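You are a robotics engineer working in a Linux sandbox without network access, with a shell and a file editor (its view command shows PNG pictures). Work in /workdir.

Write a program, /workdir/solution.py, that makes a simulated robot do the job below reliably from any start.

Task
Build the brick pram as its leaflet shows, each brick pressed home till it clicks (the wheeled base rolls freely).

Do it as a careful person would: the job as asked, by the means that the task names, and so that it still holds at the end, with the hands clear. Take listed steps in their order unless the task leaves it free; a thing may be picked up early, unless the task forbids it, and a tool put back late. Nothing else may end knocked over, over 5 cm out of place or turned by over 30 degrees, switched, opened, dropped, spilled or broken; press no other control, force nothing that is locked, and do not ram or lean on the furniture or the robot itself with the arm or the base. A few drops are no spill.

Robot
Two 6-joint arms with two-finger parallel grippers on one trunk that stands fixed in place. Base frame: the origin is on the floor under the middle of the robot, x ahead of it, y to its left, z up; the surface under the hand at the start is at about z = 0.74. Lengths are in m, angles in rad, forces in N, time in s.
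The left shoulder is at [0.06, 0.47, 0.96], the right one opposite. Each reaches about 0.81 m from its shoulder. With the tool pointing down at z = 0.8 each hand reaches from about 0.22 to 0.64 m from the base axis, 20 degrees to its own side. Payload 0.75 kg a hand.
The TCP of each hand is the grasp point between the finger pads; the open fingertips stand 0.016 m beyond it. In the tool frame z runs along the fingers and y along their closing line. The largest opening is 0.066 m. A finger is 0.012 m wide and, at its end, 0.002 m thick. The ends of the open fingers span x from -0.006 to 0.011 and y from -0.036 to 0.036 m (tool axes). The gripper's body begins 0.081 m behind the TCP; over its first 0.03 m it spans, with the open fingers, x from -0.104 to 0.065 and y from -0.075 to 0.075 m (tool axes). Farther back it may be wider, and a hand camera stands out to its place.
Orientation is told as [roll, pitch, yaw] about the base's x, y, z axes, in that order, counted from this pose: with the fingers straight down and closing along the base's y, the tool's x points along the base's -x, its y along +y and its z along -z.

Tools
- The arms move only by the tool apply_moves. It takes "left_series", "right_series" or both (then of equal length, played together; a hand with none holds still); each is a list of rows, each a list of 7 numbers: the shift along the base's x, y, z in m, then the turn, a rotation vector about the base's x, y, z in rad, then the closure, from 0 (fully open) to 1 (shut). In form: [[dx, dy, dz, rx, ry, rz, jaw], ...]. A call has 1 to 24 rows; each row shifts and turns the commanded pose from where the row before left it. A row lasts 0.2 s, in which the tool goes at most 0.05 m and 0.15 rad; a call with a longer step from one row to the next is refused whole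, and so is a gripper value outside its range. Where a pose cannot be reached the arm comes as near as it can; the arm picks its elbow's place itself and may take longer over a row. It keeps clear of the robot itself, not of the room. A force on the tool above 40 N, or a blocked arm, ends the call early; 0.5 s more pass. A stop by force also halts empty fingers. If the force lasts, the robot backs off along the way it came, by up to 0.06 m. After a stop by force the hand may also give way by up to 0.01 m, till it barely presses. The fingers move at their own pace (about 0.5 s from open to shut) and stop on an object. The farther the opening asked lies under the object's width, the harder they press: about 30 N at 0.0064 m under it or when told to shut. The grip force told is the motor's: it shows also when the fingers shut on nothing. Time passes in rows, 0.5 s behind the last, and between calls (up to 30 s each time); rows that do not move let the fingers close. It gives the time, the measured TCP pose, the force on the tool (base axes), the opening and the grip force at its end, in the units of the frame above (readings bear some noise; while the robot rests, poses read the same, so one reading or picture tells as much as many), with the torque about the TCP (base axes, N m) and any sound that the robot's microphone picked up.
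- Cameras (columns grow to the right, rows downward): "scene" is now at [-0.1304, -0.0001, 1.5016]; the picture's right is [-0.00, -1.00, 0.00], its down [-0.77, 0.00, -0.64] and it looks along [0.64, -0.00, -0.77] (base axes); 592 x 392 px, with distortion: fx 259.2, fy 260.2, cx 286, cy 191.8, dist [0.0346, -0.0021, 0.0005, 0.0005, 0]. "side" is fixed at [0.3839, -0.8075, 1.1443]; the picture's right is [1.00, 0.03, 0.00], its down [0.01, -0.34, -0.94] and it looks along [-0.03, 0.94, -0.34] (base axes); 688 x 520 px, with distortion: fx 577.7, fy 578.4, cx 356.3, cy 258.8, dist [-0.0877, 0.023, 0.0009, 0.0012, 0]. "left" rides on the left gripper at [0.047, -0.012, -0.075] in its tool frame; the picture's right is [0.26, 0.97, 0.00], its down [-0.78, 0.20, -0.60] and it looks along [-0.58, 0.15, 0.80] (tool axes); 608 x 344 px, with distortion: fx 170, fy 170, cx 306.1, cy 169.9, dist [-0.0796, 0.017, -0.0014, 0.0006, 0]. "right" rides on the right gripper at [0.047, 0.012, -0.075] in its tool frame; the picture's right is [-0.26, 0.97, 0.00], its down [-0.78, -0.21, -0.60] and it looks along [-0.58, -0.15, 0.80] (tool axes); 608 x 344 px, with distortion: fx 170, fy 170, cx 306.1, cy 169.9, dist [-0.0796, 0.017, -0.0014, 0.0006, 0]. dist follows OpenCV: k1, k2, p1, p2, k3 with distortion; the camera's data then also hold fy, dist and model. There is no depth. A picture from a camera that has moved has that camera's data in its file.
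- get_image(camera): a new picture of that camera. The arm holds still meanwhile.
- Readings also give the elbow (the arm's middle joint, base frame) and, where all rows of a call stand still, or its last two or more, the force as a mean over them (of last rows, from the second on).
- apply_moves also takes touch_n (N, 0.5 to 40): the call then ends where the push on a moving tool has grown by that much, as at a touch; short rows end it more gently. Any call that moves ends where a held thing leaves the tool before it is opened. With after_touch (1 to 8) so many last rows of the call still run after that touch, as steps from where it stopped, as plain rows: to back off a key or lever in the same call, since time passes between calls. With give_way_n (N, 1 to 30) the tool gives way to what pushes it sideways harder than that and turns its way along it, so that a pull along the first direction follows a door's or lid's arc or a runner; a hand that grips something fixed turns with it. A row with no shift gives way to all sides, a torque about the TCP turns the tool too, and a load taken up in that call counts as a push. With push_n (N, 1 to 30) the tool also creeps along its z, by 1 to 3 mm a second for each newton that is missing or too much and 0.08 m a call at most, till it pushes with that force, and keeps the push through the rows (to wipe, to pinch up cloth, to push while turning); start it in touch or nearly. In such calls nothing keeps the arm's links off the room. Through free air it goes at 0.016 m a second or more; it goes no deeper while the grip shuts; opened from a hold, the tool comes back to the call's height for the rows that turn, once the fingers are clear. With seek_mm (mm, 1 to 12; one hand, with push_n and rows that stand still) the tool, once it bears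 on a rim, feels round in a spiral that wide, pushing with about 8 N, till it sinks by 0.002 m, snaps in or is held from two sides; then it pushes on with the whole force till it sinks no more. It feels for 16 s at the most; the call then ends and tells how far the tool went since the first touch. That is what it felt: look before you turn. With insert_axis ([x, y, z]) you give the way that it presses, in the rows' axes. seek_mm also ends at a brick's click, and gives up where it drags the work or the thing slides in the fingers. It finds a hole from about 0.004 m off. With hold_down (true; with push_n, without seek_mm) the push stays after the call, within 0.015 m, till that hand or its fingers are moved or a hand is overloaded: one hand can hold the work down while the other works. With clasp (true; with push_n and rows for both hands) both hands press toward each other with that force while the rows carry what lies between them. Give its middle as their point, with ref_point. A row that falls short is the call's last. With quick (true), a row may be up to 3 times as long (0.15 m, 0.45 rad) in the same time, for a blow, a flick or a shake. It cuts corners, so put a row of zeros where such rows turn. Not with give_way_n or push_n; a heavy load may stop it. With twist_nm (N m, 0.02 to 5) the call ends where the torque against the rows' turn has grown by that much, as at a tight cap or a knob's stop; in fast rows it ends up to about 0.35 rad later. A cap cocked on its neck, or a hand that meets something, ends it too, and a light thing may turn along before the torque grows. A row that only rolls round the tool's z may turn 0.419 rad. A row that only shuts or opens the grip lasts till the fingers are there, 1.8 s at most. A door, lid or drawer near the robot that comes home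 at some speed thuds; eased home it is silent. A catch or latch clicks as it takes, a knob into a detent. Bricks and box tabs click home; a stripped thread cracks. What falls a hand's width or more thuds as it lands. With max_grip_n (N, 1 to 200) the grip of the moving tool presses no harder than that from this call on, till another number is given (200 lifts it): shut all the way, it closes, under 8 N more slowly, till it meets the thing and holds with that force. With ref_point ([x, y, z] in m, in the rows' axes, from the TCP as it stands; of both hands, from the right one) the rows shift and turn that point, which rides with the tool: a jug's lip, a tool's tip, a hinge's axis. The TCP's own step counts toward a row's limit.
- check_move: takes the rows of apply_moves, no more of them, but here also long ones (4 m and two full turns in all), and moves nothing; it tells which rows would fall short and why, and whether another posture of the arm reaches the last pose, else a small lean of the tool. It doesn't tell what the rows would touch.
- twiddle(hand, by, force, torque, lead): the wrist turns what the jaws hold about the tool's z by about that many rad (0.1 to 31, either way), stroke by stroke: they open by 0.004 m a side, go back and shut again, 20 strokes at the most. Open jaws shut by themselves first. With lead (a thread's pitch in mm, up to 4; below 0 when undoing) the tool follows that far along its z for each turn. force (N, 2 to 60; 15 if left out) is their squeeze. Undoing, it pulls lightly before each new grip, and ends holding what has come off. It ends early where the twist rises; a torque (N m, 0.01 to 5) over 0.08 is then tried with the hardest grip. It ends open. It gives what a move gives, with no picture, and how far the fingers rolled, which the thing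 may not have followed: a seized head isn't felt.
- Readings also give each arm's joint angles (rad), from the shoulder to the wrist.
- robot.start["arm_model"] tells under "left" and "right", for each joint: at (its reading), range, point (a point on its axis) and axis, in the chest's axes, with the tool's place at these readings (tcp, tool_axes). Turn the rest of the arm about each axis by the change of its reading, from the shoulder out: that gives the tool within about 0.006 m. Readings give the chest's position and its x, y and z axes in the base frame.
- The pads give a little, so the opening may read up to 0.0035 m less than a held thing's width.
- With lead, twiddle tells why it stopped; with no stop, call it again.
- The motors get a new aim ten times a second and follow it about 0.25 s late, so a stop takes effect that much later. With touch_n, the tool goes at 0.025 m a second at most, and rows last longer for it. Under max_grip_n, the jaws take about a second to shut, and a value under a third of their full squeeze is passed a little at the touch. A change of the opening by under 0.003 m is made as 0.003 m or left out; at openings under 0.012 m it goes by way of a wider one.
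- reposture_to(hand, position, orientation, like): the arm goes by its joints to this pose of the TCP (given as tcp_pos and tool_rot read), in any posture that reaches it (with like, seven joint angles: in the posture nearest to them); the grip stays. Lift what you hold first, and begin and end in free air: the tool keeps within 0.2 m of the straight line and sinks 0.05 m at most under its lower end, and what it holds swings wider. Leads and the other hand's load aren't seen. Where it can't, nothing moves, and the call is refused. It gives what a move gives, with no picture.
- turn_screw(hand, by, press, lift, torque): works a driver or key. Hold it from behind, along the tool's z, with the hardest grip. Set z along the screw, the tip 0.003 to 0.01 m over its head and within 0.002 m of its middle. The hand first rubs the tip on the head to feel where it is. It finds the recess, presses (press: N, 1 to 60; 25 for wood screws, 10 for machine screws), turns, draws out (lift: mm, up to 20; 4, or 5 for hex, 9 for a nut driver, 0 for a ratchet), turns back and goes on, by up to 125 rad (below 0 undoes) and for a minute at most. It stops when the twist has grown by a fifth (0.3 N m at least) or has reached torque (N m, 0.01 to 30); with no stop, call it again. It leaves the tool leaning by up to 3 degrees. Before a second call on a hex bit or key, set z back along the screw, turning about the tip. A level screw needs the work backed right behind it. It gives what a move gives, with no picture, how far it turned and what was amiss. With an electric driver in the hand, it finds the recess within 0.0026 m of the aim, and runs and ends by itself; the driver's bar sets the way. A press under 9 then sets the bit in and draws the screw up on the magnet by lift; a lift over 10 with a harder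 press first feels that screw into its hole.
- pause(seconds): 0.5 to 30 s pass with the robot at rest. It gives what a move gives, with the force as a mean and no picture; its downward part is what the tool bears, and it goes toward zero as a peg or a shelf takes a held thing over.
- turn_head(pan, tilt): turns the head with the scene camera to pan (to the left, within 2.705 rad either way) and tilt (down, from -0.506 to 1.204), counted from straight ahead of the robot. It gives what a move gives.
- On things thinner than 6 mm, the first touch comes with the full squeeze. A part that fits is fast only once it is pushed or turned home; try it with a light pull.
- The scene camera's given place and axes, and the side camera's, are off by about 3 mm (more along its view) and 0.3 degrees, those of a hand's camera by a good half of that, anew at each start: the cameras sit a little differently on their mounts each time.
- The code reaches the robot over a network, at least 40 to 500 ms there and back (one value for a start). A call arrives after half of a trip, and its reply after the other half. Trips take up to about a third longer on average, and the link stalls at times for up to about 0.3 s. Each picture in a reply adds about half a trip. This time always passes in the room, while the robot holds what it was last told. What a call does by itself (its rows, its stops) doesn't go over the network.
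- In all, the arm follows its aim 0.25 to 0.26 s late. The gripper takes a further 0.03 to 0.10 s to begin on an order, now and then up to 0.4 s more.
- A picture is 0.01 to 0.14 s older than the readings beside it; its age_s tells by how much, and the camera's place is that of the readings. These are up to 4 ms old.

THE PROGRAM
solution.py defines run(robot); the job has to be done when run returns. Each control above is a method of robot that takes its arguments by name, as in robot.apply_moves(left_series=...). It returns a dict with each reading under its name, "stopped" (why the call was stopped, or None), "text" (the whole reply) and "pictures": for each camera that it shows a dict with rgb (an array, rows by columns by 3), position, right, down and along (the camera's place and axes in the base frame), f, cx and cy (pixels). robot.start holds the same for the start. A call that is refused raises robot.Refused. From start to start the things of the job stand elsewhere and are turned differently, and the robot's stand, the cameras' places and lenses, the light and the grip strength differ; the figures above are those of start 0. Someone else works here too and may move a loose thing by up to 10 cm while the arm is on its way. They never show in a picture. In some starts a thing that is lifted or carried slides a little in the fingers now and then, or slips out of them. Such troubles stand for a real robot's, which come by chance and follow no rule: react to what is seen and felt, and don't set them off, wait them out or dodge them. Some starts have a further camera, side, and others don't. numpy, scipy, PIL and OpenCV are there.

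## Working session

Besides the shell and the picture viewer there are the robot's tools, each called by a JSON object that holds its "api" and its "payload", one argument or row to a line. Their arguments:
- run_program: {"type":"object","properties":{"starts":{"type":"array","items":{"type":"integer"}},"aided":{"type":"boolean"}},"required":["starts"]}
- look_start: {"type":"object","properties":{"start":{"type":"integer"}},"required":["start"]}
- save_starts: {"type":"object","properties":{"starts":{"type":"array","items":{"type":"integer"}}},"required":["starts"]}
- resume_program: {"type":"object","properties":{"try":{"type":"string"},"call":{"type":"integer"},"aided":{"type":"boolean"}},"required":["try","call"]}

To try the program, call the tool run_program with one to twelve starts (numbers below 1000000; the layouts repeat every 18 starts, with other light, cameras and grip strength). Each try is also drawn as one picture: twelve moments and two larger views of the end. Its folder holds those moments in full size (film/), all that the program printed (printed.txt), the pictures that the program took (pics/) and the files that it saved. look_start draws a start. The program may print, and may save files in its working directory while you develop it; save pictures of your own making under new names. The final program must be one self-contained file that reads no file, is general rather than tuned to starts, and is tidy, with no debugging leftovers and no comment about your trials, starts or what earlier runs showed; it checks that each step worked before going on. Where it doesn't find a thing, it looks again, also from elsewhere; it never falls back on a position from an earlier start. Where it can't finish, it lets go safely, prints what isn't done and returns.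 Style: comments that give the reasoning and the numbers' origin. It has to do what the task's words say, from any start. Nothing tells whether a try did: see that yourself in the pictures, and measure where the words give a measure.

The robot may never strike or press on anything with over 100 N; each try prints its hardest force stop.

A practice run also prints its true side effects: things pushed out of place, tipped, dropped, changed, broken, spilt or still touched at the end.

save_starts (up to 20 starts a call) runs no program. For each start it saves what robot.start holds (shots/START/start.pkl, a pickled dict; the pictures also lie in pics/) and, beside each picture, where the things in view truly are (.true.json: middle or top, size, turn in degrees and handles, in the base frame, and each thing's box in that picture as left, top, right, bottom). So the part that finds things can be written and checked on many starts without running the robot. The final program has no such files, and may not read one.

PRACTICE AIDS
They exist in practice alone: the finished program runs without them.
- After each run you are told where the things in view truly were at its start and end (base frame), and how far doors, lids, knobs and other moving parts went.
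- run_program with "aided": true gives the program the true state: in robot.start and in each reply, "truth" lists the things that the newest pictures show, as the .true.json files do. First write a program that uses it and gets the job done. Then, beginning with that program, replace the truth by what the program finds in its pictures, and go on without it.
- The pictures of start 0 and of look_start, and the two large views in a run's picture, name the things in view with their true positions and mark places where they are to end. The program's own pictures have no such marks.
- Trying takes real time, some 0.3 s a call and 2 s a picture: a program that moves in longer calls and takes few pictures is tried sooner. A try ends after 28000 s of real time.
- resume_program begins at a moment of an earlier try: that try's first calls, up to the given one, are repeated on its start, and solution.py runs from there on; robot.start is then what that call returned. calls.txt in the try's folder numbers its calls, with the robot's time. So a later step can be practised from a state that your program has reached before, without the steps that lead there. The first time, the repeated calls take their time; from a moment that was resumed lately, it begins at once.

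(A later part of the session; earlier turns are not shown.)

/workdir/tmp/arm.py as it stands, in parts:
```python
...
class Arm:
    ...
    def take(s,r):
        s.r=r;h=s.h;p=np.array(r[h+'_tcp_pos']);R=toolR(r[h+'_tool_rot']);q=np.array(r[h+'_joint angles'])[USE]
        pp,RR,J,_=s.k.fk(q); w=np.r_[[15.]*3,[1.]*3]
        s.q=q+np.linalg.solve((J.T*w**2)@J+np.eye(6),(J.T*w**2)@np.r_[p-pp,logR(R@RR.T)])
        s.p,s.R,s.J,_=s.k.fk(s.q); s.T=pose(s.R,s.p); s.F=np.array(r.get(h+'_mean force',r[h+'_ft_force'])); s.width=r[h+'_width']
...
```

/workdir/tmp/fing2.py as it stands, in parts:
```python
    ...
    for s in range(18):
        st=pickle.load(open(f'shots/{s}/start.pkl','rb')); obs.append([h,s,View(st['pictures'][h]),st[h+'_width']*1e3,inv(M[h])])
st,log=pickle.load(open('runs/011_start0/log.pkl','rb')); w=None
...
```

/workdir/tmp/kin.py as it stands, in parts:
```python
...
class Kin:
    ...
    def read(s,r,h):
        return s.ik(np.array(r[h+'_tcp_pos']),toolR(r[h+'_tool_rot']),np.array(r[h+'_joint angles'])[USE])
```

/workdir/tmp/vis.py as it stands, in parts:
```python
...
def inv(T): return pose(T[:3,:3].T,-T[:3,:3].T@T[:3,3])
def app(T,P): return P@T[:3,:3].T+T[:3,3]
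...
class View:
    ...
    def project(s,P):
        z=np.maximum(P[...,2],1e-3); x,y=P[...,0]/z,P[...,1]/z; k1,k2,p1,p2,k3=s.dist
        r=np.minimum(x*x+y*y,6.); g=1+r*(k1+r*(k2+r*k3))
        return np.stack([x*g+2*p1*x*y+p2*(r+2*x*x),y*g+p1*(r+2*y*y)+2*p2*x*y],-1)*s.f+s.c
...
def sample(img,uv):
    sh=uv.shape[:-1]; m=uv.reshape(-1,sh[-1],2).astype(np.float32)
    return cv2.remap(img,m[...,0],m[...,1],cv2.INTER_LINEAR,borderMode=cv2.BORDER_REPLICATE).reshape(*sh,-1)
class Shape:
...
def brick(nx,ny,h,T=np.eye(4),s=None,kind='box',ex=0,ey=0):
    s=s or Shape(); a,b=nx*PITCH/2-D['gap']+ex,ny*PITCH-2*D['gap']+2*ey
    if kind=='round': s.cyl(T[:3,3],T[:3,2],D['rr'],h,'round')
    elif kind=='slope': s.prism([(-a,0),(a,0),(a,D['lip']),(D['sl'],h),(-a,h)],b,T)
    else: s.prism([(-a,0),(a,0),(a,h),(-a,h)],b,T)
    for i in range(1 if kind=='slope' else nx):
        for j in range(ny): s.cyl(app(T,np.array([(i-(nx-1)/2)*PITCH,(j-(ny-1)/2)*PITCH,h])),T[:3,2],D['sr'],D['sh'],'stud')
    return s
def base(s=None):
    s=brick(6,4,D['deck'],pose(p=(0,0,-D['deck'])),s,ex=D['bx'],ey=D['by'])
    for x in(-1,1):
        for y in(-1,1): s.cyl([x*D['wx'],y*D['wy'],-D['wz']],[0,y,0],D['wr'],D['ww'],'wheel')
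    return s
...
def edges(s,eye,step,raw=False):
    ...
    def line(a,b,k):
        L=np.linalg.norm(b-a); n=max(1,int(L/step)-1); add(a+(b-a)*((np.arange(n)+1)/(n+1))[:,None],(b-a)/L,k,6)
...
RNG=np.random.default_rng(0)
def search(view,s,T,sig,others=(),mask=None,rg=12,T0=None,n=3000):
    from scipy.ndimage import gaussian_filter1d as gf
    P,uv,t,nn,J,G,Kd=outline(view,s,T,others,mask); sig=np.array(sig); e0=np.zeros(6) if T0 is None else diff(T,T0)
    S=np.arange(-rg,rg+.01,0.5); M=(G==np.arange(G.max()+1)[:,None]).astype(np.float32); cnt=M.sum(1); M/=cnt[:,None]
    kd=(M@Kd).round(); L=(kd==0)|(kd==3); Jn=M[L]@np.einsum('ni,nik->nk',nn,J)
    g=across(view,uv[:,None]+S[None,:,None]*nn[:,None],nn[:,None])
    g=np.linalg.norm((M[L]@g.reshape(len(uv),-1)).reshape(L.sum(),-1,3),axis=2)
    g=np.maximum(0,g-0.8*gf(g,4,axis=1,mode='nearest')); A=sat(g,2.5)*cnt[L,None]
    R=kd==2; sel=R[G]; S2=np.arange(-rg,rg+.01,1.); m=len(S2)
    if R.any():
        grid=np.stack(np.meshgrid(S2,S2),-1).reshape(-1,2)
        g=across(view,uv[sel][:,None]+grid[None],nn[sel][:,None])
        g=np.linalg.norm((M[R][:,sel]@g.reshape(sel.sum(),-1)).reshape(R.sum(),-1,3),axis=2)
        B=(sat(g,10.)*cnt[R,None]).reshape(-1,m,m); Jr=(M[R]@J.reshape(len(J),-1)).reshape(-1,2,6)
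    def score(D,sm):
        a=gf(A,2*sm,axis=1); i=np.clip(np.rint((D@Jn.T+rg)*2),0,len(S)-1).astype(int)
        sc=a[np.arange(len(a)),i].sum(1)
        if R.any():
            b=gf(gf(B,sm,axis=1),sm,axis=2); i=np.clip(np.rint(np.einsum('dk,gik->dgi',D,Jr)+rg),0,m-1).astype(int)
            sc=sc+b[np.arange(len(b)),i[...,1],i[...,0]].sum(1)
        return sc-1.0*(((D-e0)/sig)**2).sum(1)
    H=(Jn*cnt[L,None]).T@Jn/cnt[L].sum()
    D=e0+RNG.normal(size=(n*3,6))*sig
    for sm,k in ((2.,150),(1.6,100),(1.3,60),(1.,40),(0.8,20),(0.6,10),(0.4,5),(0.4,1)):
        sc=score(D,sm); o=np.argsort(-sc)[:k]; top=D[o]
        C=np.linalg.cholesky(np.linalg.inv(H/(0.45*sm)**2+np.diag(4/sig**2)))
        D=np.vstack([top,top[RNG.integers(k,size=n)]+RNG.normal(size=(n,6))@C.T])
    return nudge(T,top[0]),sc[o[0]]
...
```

View /workdir/tmp/a.png

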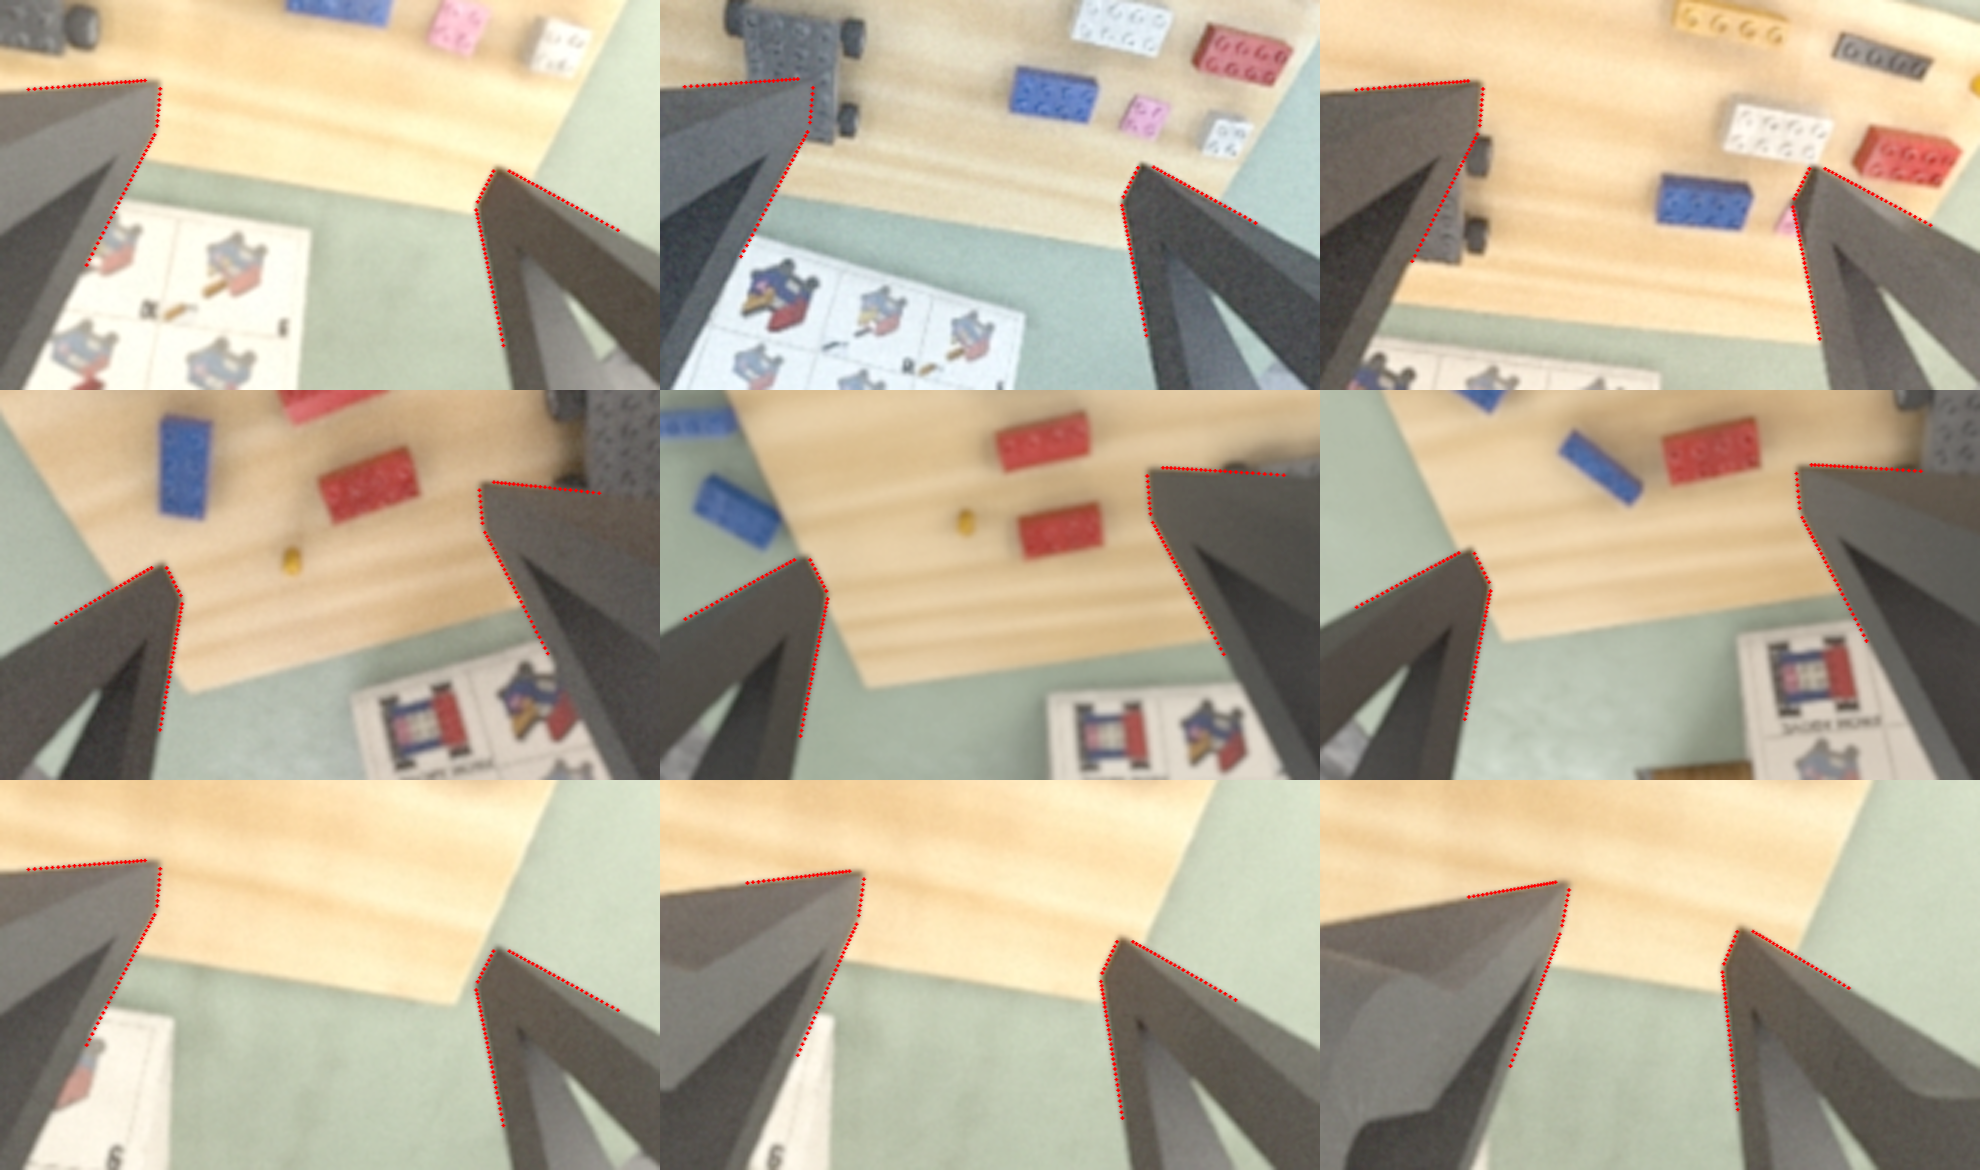

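```bash
cd /workdir
ls shots/0/pics; python - <<'E'
import json
t=json.load(open('/workdir/shots/7/pics/000_scene.true.json'))
print(type(t)); T=t if isinstance(t,list) else t[list(t)[0]]
print(t.keys() if isinstance(t,dict) else '')
for x in (t if isinstance(t,list) else t.get('things',T))[:20]: print(x)
E
cat shots/0/pics/000_left.json
```

```text
000_left.json
000_left.png
000_left.true.json
000_right.json
000_right.png
000_right.true.json
000_scene.json
000_scene.png
000_scene.true.json
000_side.json
000_side.png
000_side.true.json
<class 'dict'>
dict_keys(['time_s', 'things'])
{'name': 'dark grey wheeled base', 'centre': [0.41, -0.08, 0.767], 'size': [0.096, 0.09, 0.036], 'yaw': 0.0, 'tilt': 0, 'foot_top_z': [0.749, 0.785], 'box': [237, 176, 259, 201]}
{'name': 'blue two-by-four brick', 'centre': [0.44, -0.328, 0.761], 'size': [0.064, 0.032, 0.023], 'yaw': -33.0, 'tilt': 0, 'foot_top_z': [0.749, 0.772], 'box': [299, 160, 309, 176]}
{'name': 'white two-by-four brick', 'centre': [0.327, 0.142, 0.761], 'size': [0.064, 0.032, 0.023], 'yaw': 91.0, 'tilt': 0, 'foot_top_z': [0.749, 0.772], 'box': [181, 219, 203, 235]}
{'name': 'blue two-by-four brick', 'centre': [0.391, 0.112, 0.761], 'size': [0.064, 0.032, 0.023], 'yaw': 93.0, 'tilt': 0, 'foot_top_z': [0.749, 0.772], 'box': [188, 202, 209, 217]}
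{'name': 'white two-by-two brick', 'centre': [0.393, 0.26, 0.761], 'size': [0.032, 0.032, 0.023], 'yaw': 94.0, 'tilt': 0, 'foot_top_z': [0.749, 0.772], 'box': [148, 215, 162, 229]}
{'name': 'pink two-by-two building plate', 'centre': [0.396, 0.193, 0.754], 'size': [0.032, 0.032, 0.011], 'yaw': 86.0, 'tilt': 0, 'foot_top_z': [0.749, 0.76], 'box': [171, 211, 181, 221]}
{'name': 'blue one-by-four brick', 'centre': [0.28, -0.394, 0.761], 'size': [0.064, 0.016, 0.023], 'yaw': -78.0, 'tilt': 0, 'foot_top_z': [0.749, 0.772], 'box': [329, 186, 345, 199]}
{'name': 'blue one-by-four brick', 'centre': [0.269, -0.252, 0.761], 'size': [0.064, 0.016, 0.023], 'yaw': 91.0, 'tilt': 0, 'foot_top_z': [0.749, 0.772], 'box': [295, 201, 313, 212]}
{'name': 'red two-by-four brick', 'centre': [0.396, -0.248, 0.761], 'size': [0.064, 0.032, 0.023], 'yaw': 91.0, 'tilt': 0, 'foot_top_z': [0.749, 0.772], 'box': [281, 174, 299, 188]}
{'name': 'red two-by-four brick', 'centre': [0.33, 0.241, 0.761], 'size': [0.064, 0.032, 0.023], 'yaw': 91.0, 'tilt': 0, 'foot_top_z': [0.749, 0.772], 'box': [151, 228, 174, 244]}
{'name': 'red two-by-four sloped brick', 'centre': [0.328, -0.251, 0.761], 'size': [0.032, 0.064, 0.023], 'yaw': 2.0, 'tilt': 0, 'foot_top_z': [0.749, 0.772], 'box': [288, 189, 307, 201]}
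{'name': 'yellow round brick', 'centre': [0.273, 0.27, 0.761], 'size': [0.016, 0.016, 0.023], 'yaw': -91.0, 'tilt': 0, 'foot_top_z': [0.749, 0.772], 'box': [150, 251, 158, 257]}
{'name': 'yellow round brick', 'centre': [0.266, -0.486, 0.748], 'size': [0.016, 0.016, 0.023], 'yaw': 1.0, 'tilt': 90, 'foot_top_z': [0.739, 0.756], 'box': [355, 188, 362, 193]}
{'name': 'yellow one-by-four brick', 'centre': [0.269, 0.092, 0.761], 'size': [0.064, 0.016, 0.023], 'yaw': 90.0, 'tilt': 0, 'foot_top_z': [0.749, 0.772], 'box': [199, 231, 221, 243]}
{'name': 'black one-by-four building plate', 'centre': [0.271, 0.194, 0.754], 'size': [0.064, 0.016, 0.011], 'yaw': -92.0, 'tilt': 0, 'foot_top_z': [0.749, 0.76], 'box': [169, 242, 190, 253]}
{'name': 'toy wheel', 'centre': [0.377, -0.04, 0.763], 'moves': 'turns', 'axis': [0.0, 1.0, 0.0], 'pivot': [0.377, -0.04, 0.763], 'now': 0.0, 'shut_open': [0.0, 360.0], 'box': [238, 195, 243, 203]}
{"position": [0.3272, 0.1745, 1.0967], "right": [-0.2563, 0.9666, 0.0079], "down": [0.7795, 0.2019, 0.5929], "along": [0.5715, 0.1581, -0.8053], "f": 170.0, "cx": 306.1, "cy": 169.9, "fy": 170.0, "dist": [-0.0796, 0.017, -0.0014, 0.0006, 0], "model": "radial", "age_s": 0.024}
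```

```bash
cd /workdir; cat > tmp/col.py <<'E'
import sys,pickle,glob,json; sys.path.insert(0,'/workdir/tmp')
from vis import *
np.set_printoptions(precision=2,suppress=True,linewidth=200)
out={}
cols=dict(blue=(255,0,0),red=(0,0,255),yellow=(0,200,220),pink=(255,100,255),white=(160,160,160),black=(0,0,0),dark=(0,90,0),table=(0,255,0),board=(0,120,255))
im=np.full((600,1800,3),255,np.uint8)
for cam in('scene','left','right'):
  B=[]
  for s in range(18):
    st=pickle.load(open(f'shots/{s}/start.pkl','rb')); v=View(st['pictures'][cam]); T=json.load(open(f'shots/{s}/pics/000_{cam}.true.json'))['things']
    b=[t for t in json.load(open(f'shots/{s}/pics/000_scene.true.json'))['things'] if 'base' in t['name']][0]['centre']
    X,Y=np.meshgrid(b[0]+np.arange(-.14,.1,.004),b[1]+np.arange(-.3,.3,.004)); uv=v.project(app(inv(v.T),np.stack([X,Y,X*0+.749],-1)))
    ok=(uv>0).all(-1)&(uv[...,0]<v.w)&(uv[...,1]<v.h); px=sample(v.img,uv)[ok]; 
    px=px[(px[:,0]>1.1*px[:,2])&(px[:,1]>1.05*px[:,2])&(px[:,0]<1.4*px[:,1])&(px[:,0]>px[:,1])&(px[:,0]>100)]
    ref=np.median(px,0); B.append(ref)
    def put(name,px):
        if len(px)>12: px=px[RNG.choice(len(px),12,replace=False)]
        L=np.log((px+10)/(ref+10)); f=np.c_[L[:,0]-L[:,1],L[:,2]-L[:,1],L.mean(1)]
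        out.setdefault(name,[]).append(f)
        for a,bb,l in f:
            cv2.circle(im,(int(350+a*350),int(400-bb*300)),1,cols[name],-1); cv2.circle(im,(int(1200+bb*350),int(150-l*300)),1,cols[name],-1)
    put('board',px)
    for t in T:
        n=t['name'].split()[0]
        if n=='toy': continue
        x0,y0,x1,y1=t['box']; cx,cy=(x0+x1)/2,(y0+y1)/2; w,h=(x1-x0)/6,(y1-y0)/6
        if min(x0,y0)<2 or x1>v.w-2 or y1>v.h-2: continue
        put(n,v.img[int(round(cy-h)):int(round(cy+h))+1,int(round(cx-w)):int(round(cx+w))+1].reshape(-1,3))
  print(cam,np.array(B).T.round(),sep='\n')
for n,f in out.items(): f=np.vstack(f); print(n,np.percentile(f,[5,25,50,75,95],axis=0).T.ravel())
for k in(-.5,0,.5,1): cv2.line(im,(int(350+k*350),0),(int(350+k*350),600),(220,220,220)); cv2.line(im,(0,int(400-k*300)),(800,int(400-k*300)),(220,220,220));cv2.line(im,(int(1200+k*350),0),(int(1200+k*350),600),(220,220,220)); cv2.line(im,(900,int(150+k*300)),(1800,int(150+k*300)),(220,220,220))
cv2.imwrite('tmp/a.png',im)
E
python tmp/col.py
```

```text
scene
[[212. 190. 210. 203. 189. 184. 170. 215. 234. 228. 207. 226. 223. 216. 252. 189. 201. 217.]
 [172. 156. 168. 168. 164. 154. 145. 174. 198. 188. 166. 186. 190. 172. 211. 155. 168. 171.]
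 [117. 113. 121. 121. 123. 110. 106. 125. 138. 133. 111. 135. 136. 117. 146. 107. 118. 119.]]Traceback (most recent call last):
  File "/workdir/tmp/col.py", line 26, in <module>
    x0,y0,x1,y1=t['box']; cx,cy=(x0+x1)/2,(y0+y1)/2; w,h=(x1-x0)/6,(y1-y0)/6
                ~^^^^^^^
KeyError: 'box'
```

View /workdir/tmp/a.png

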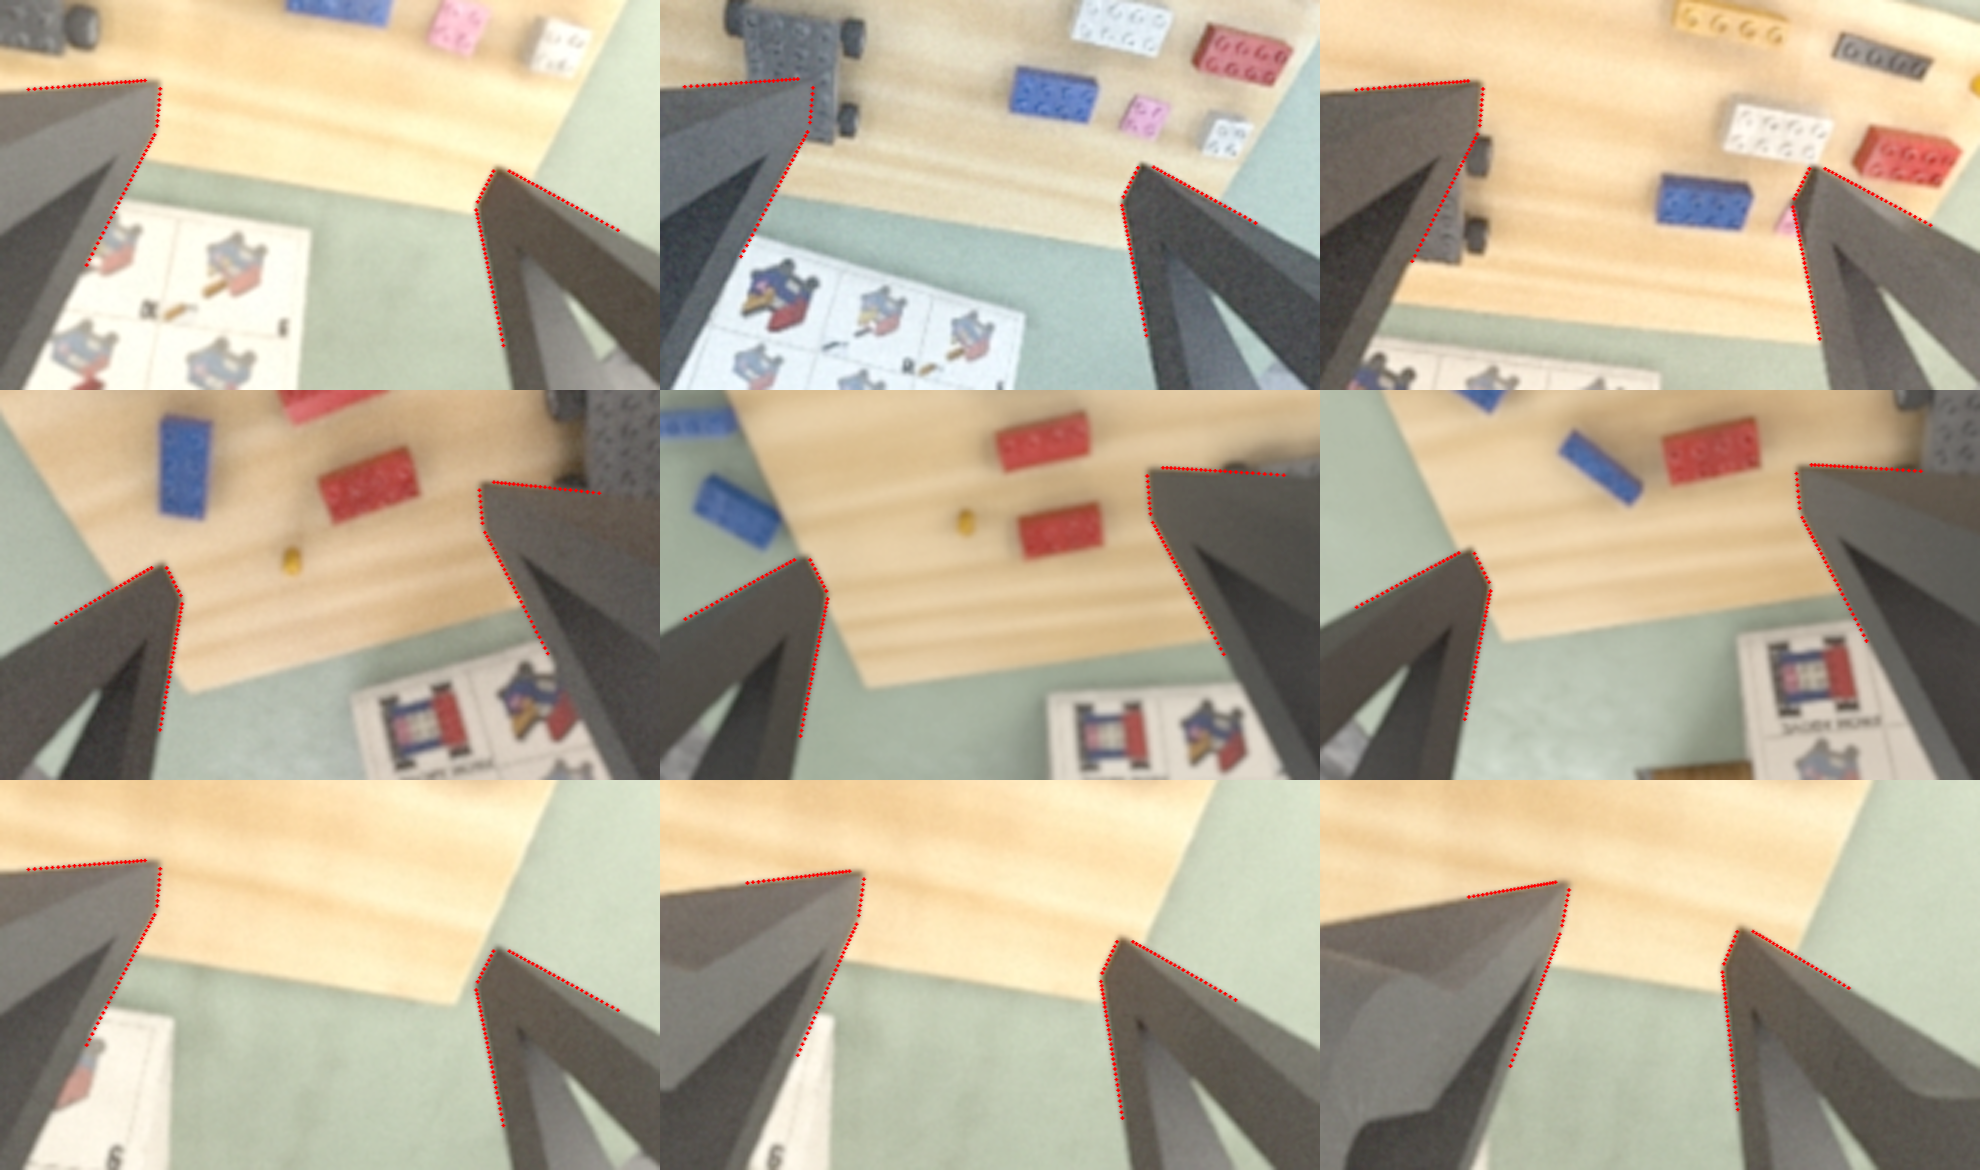

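```bash
cd /workdir; rm tmp/a.png; sed -i "s/if n=='toy': continue/if n=='toy' or 'box' not in t: continue/" tmp/col.py; python tmp/col.py
```

```text
scene
[[212. 190. 210. 203. 189. 184. 170. 215. 234. 228. 207. 226. 223. 216. 252. 189. 201. 217.]
 [172. 156. 168. 168. 164. 154. 145. 174. 198. 188. 166. 186. 190. 172. 211. 155. 168. 171.]
 [117. 113. 121. 121. 123. 110. 106. 125. 138. 133. 111. 135. 136. 117. 146. 107. 118. 119.]]
left
[[248. 197. 202. 181. 165. 206. 183. 198. 248. 232. 197. 204. 203. 181. 246. 178. 186. 206.]
 [200. 170. 171. 150. 139. 168. 147. 179. 208. 184. 154. 164. 165. 145. 196. 138. 155. 164.]
 [133. 125. 125. 108. 102. 117. 104. 141. 145. 128.  99. 115. 116.  99. 134.  90. 114. 112.]]
right
[[215. 176. 240. 189. 186. 162. 162. 227. 231. 207. 199. 205. 218. 207. 246. 211. 205. 193.]
 [176. 141. 190. 147. 159. 145. 137. 193. 189. 170. 161. 163. 185. 155. 198. 169. 170. 152.]
 [118.  99. 134. 101. 117. 106.  99. 151. 131. 117. 110. 116. 135. 103. 137. 114. 123. 101.]]
board [-0.07 -0.02 -0.01  0.01  0.04 -0.07 -0.03  0.01  0.04  0.11 -0.28 -0.08 -0.    0.06  0.16]
dark [-0.22 -0.2  -0.19 -0.16 -0.11  0.23  0.3   0.32  0.33  0.36 -1.11 -0.96 -0.87 -0.81 -0.69]
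blue [-0.72 -0.61 -0.53 -0.41 -0.16  0.55  0.82  0.89  0.94  1.   -1.02 -0.87 -0.77 -0.67 -0.39]
white [-0.18 -0.17 -0.16 -0.15 -0.12  0.23  0.26  0.27  0.28  0.3  -0.09  0.12  0.2   0.26  0.34]
pink [ 0.16  0.24  0.28  0.3   0.36  0.44  0.48  0.5   0.52  0.55 -0.27 -0.1  -0.02  0.06  0.13]
red [ 0.55  0.84  0.95  1.03  1.17 -0.02  0.19  0.24  0.27  0.31 -1.22 -0.96 -0.84 -0.71 -0.39]
yellow [ 0.07  0.11  0.14  0.17  0.21 -1.47 -1.06 -0.81 -0.53 -0.24 -0.93 -0.65 -0.48 -0.33 -0.16]
black [-0.19 -0.16 -0.11 -0.05  0.03  0.    0.14  0.25  0.3   0.33 -1.41 -1.16 -0.93 -0.62 -0.25]
```

View /workdir/tmp/a.png

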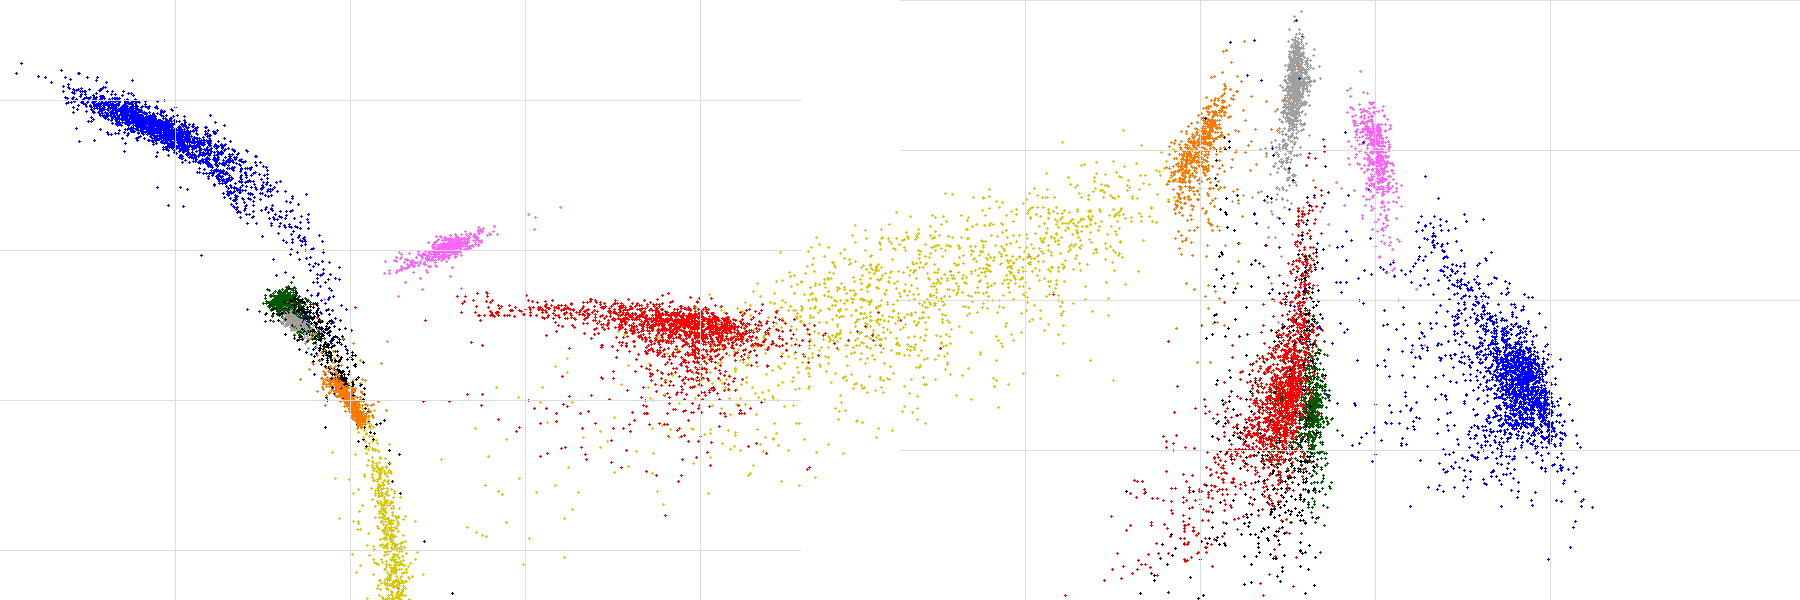

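```bash
mkdir -p /workdir/src; cd /workdir/src; cat > a_head.py <<'E'
"""Builds the brick pram of the leaflet, brick by brick, in the leaflet's order.

For each brick the scene camera surveys the table, an arm and a grip are chosen that suit both
the brick and its place, and the hand camera guides the pick and the setting down.  The arms are
too soft to be trusted to a millimetre, so all fine work goes by the pose of the held brick
against the pram, both measured in one picture.  Then the brick is pressed till it clicks.

Units are m, rad and N.  Poses are 4 x 4 matrices, small changes of pose are 6-vectors (shift,
rotation vector).
"""
import itertools
from collections import namedtuple

import cv2
import numpy as np
from scipy.ndimage import gaussian_filter1d
from scipy.spatial import ConvexHull
from scipy.spatial.transform import Rotation

MM = 0.001
DEG = np.pi / 180
X, Y, Z = np.eye(3)


class Setback(Exception):
    """A step did not work out; the robot tidies up, looks again and plans anew."""


# ---------------------------------------------------------------------------------------------
# Poses
# ---------------------------------------------------------------------------------------------

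def turn(vector):
    return cv2.Rodrigues(np.asarray(vector, float))[0]


def rotvec(R):
    return Rotation.from_matrix(R).as_rotvec()


def pose(R=np.eye(3), p=(0, 0, 0)):
    T = np.eye(4)
    T[:3, :3], T[:3, 3] = R, p
    return T


def inverse(T):
    return pose(T[:3, :3].T, -T[:3, :3].T @ T[:3, 3])


def apply(T, points):
    return points @ T[:3, :3].T + T[:3, 3]


def nudged(T, change):
    """T after a change that is given in its own axes."""
    return T @ pose(turn(change[3:]), change[:3])


def offset(A, B):
    """The change that takes A to B, in A's axes."""
    D = inverse(A) @ B
    return np.r_[D[:3, 3], rotvec(D[:3, :3])]


def moved(T, shift=(0, 0, 0), yaw=0.0):
    """T shifted along the base's axes and turned about the vertical through its origin."""
    return pose(turn(Z * yaw) @ T[:3, :3], T[:3, 3] + shift)


def spread(shift, angle):
    return np.array([shift] * 3 + [angle] * 3)


def unit(v):
    return v / np.linalg.norm(v)


def ramp(value, low, high):
    return np.clip((value - low) / (high - low), 0, 1)


E
cat > b_shapes.py <<'E'
# ---------------------------------------------------------------------------------------------
# The bricks and the leaflet.  All sizes were measured on the set, in close pictures.
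# A brick's frame lies in the middle of its underside, x across it and y along it.  The pram's
# frame lies in the middle of the base's deck, x from the hood to the handle.
# ---------------------------------------------------------------------------------------------

PITCH, BRICK, PLATE = 16 * MM, 19.2 * MM, 6.4 * MM
SEAM = 0.26 * MM                        # a brick's side stands this far inside the stud grid
STUD_RADIUS, STUD_BORE, STUD_HEIGHT = 4.69 * MM, 2.56 * MM, 4.13 * MM
ROUND_RADIUS, SLOPE_LIP = 7.62 * MM, 6.2 * MM
DECK_HEIGHT, DECK_THICKNESS = 32 * MM, 9.96 * MM
WHEEL_AT = np.array([32.9, 33.9, -17.9]) * MM       # middle of a wheel's inner face
WHEEL_RADIUS, WHEEL_WIDTH = 13.7 * MM, 12.2 * MM

Kind = namedtuple("Kind", "name colour across along height form")
BASE = Kind("wheeled base", "dark", 6, 4, DECK_THICKNESS, "base")
WHITE_2X4 = Kind("white 2x4", "white", 2, 4, BRICK, "box")
BLUE_2X4 = Kind("blue 2x4", "blue", 2, 4, BRICK, "box")
PINK_PLATE = Kind("pink 2x2 plate", "pink", 2, 2, PLATE, "box")
WHITE_2X2 = Kind("white 2x2", "white", 2, 2, BRICK, "box")
BLUE_1X4 = Kind("blue 1x4", "blue", 1, 4, BRICK, "box")
RED_2X4 = Kind("red 2x4", "red", 2, 4, BRICK, "box")
RED_SLOPE = Kind("red slope", "red", 2, 4, BRICK, "slope")
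YELLOW_ROUND = Kind("yellow round", "yellow", 1, 1, BRICK, "round")
YELLOW_1X4 = Kind("yellow 1x4", "yellow", 1, 4, BRICK, "box")
BLACK_PLATE = Kind("black 1x4 plate", "dark", 1, 4, PLATE, "box")


class Slot:
    """A brick's place on the pram.

    row, column: of its middle, in studs from the hood's right corner; layer: bricks under it.
    closing: the pram's axis along which the fingers close, so that they miss the neighbours.
    berth: the side (x, y) to keep to on the way down, away from those neighbours.
    """

    def __init__(self, step, kind, row, column, layer, yaw, closing, berth=(0, 0)):
        self.step, self.kind, self.closing, self.berth = step, kind, closing, np.array(berth)
        self.pose = pose(turn(Z * yaw * DEG),
                         ((row - 2.5) * PITCH, (column - 1.5) * PITCH, layer * BRICK))

    def __str__(self):
        return f"{self.kind.name} of step {self.step}"


# The leaflet; its step 1 is the bare base.  Within a step the order is such that no brick goes
# down between two others, and the slots of one line may be filled in either order.  The handle
# stands outside the axle: fingers that close along x keep the pram from tipping under it.
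LEAFLET = [
    [Slot(2, WHITE_2X4, 2.5, 1.5, 0, 0, X)],
    [Slot(2, BLUE_2X4, 0.5, 1.5, 0, 0, Y, (-1, 0)), Slot(2, BLUE_2X4, 4.5, 1.5, 0, 0, Y, (1, 0))],
    [Slot(3, PINK_PLATE, 4.5, 1.5, 1, 0, Y)],
    [Slot(3, WHITE_2X2, 2.5, 1.5, 1, 0, Y, (-1, 0))],
    [Slot(4, BLUE_1X4, 3.5, 0, 1, 90, X, (0, -1)), Slot(4, BLUE_1X4, 3.5, 3, 1, 90, X, (0, 1))],
    [Slot(5, RED_2X4, 0.5, 1.5, 1, 0, Y, (-1, 0))],
    [Slot(6, RED_2X4, 0.5, 1.5, 2, 0, Y)],
    [Slot(7, RED_SLOPE, 0.5, 1.5, 3, 180, Y)],
    [Slot(8, YELLOW_ROUND, 5, 0, 2, 0, X), Slot(8, YELLOW_ROUND, 5, 3, 2, 0, X)],
    [Slot(9, YELLOW_1X4, 5, 1.5, 3, 0, X)],
    [Slot(10, BLACK_PLATE, 5, 1.5, 4, 0, X)],
]

LINE, STUD_RIM, STUD_HOLE, CURVE = range(4)         # sorts of edge


def half_size(kind):
    if kind.form == "round":
        return np.array([ROUND_RADIUS, ROUND_RADIUS, kind.height / 2])
    return np.array([kind.across * PITCH / 2 - SEAM, kind.along * PITCH / 2 - SEAM,
                     kind.height / 2])


class Shape:
    """Bricks as prisms and cylinders: their edges, what they hide and the room they take."""

    def __init__(self, parts=()):
        self.lines = []         # (end, end)
        self.prisms = []        # the planes of each, pointing outward
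        self.cylinders = []     # (foot, axis, radius, length, is a stud)
        self.patches = []       # (colour, corners) of each convex piece
        studs = [stud for kind, T in parts for stud in self._add(kind, T)]
        if studs:
            feet, axes = np.array(studs).transpose(1, 0, 2)
            bare = self.distance(feet + axes * STUD_HEIGHT / 2) > 0
            self.cylinders += [(foot, axis, STUD_RADIUS, STUD_HEIGHT, True)
                               for foot, axis in zip(feet[bare], axes[bare])]

    def _add(self, kind, T):
        """Adds a part's body and gives its studs."""
        a, b, _ = half_size(kind)
        h = kind.height
        if kind.form == "base":
            for side in itertools.product((-1, 1), (-1, 1), (1,)):
                self._add_cylinder(kind.colour, apply(T, WHEEL_AT * side), T[:3, 1] * side[1],
                                   WHEEL_RADIUS, WHEEL_WIDTH)
            T = T @ pose(p=-Z * h)
        if kind.form == "round":
            self._add_cylinder(kind.colour, T[:3, 3], T[:3, 2], a, h)
        else:
            top = [(a, SLOPE_LIP), (0, h)] if kind.form == "slope" else [(a, h)]
            profile = [(-a, 0), (a, 0), *top, (-a, h)]
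            near, far = (apply(T, np.array([(x, y, z) for x, z in profile])) for y in (-b, b))
            for i in range(len(profile)):
                self.lines += [(near[i - 1], near[i]), (far[i - 1], far[i]), (near[i], far[i])]
            corners = np.vstack([near, far])
            self.prisms.append(np.unique(ConvexHull(corners).equations.round(7), axis=0))
            self.patches.append((kind.colour, corners))
        rows = np.arange(1 if kind.form == "slope" else kind.across) - (kind.across - 1) / 2
        columns = np.arange(kind.along) - (kind.along - 1) / 2
        return [(apply(T, np.array([i * PITCH, j * PITCH, h])), T[:3, 2])
                for i in rows for j in columns]

    def _add_cylinder(self, colour, foot, axis, radius, length):
        self.cylinders.append((foot, axis, radius, length, False))
        u = unit(np.cross(axis, X + 2 * Y + 3 * Z))
        angles = np.arange(12)[:, None] * 30 * DEG
        rim = foot + radius * (np.cos(angles) * u + np.sin(angles) * np.cross(axis, u))
        self.patches.append((colour, np.vstack([rim, rim + axis * length])))

    def _cylinder_arrays(self):
        return [np.array([c[i] for c in self.cylinders]) for i in range(4)]

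    def corners(self):
        return np.vstack([corners for _, corners in self.patches])

    def distance(self, points):
        """How far each point is outside the shape at least; below 0 inside."""
        gaps = [(points @ planes[:, :3].T + planes[:, 3]).max(1) for planes in self.prisms]
        if self.cylinders:
            foot, axis, radius, length = self._cylinder_arrays()
            arm = points[:, None] - foot
            along = (arm * axis).sum(2)
            across = np.sqrt(np.maximum((arm * arm).sum(2) - along ** 2, 0))
            gaps.append(np.maximum(across - radius, np.maximum(-along, along - length)).min(1))
        return np.min(gaps, axis=0)

    def hides(self, eye, points):
        """Which points the shape covers.  It counts as a hair smaller, to spare its own edges."""
        hair, start = 0.05 * MM, 0.3 * MM
        ray = eye - points
        ray /= np.linalg.norm(ray, axis=1)[:, None]
        hidden = np.zeros(len(points), bool)
        for planes in self.prisms:
            slope = ray @ planes[:, :3].T + 1e-9
            t = -(points @ planes[:, :3].T + planes[:, 3] + hair) / slope
            enter = np.maximum(np.where(slope < 0, t, -1).max(1), start)
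            hidden |= np.where(slope > 0, t, 1).min(1) > enter
        if self.cylinders:
            foot, axis, radius, length = self._cylinder_arrays()
            arm = points[:, None] - foot
            along, slope = (arm * axis).sum(2), ray @ axis.T + 1e-9
            a = 1 - slope ** 2 + 1e-8
            b = np.einsum("nkj,nj->nk", arm, ray) - along * slope
            c = (arm * arm).sum(2) - along ** 2 - (radius - 2 * hair) ** 2
            root = np.sqrt(np.maximum(b * b - a * c, 0))
            ends = np.sort([(hair - along) / slope, (length - hair - along) / slope], axis=0)
            enter = np.maximum(np.maximum((-b - root) / a, ends[0]), start)
            hidden |= (np.minimum((-b + root) / a, ends[1]) > enter).any(1)
        return hidden

    def edges(self, eye, spacing):
        """Points on the edges seen from eye: place, tangent, number of their stretch, sort."""
        pieces = []

        def add(points, tangents, sort, per_stretch):
            n = len(points)
            first = pieces[-1][2][-1] + 1 if pieces else 0
            stretch = first + np.arange(n) * max(1, round(n / per_stretch)) // n
            pieces.append((points, np.broadcast_to(tangents, (n, 3)), stretch, np.full(n, sort)))

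        def add_line(a, b, sort):
            n = max(1, int(np.linalg.norm(b - a) / spacing) - 1)
            add(a + (b - a) * np.arange(1, n + 1)[:, None] / (n + 1), unit(b - a), sort, 6)

        def add_ring(middle, u, v, radius, sort, per_stretch):
            n = max(10, int(2 * np.pi * radius / spacing))
            angles = (np.arange(n)[:, None] + 0.5) * 2 * np.pi / n
            cos, sin = np.cos(angles), np.sin(angles)
            add(middle + radius * (cos * u + sin * v), cos * v - sin * u, sort, per_stretch)

        for a, b in self.lines:
            add_line(a, b, LINE)
        for foot, axis, radius, length, is_stud in self.cylinders:
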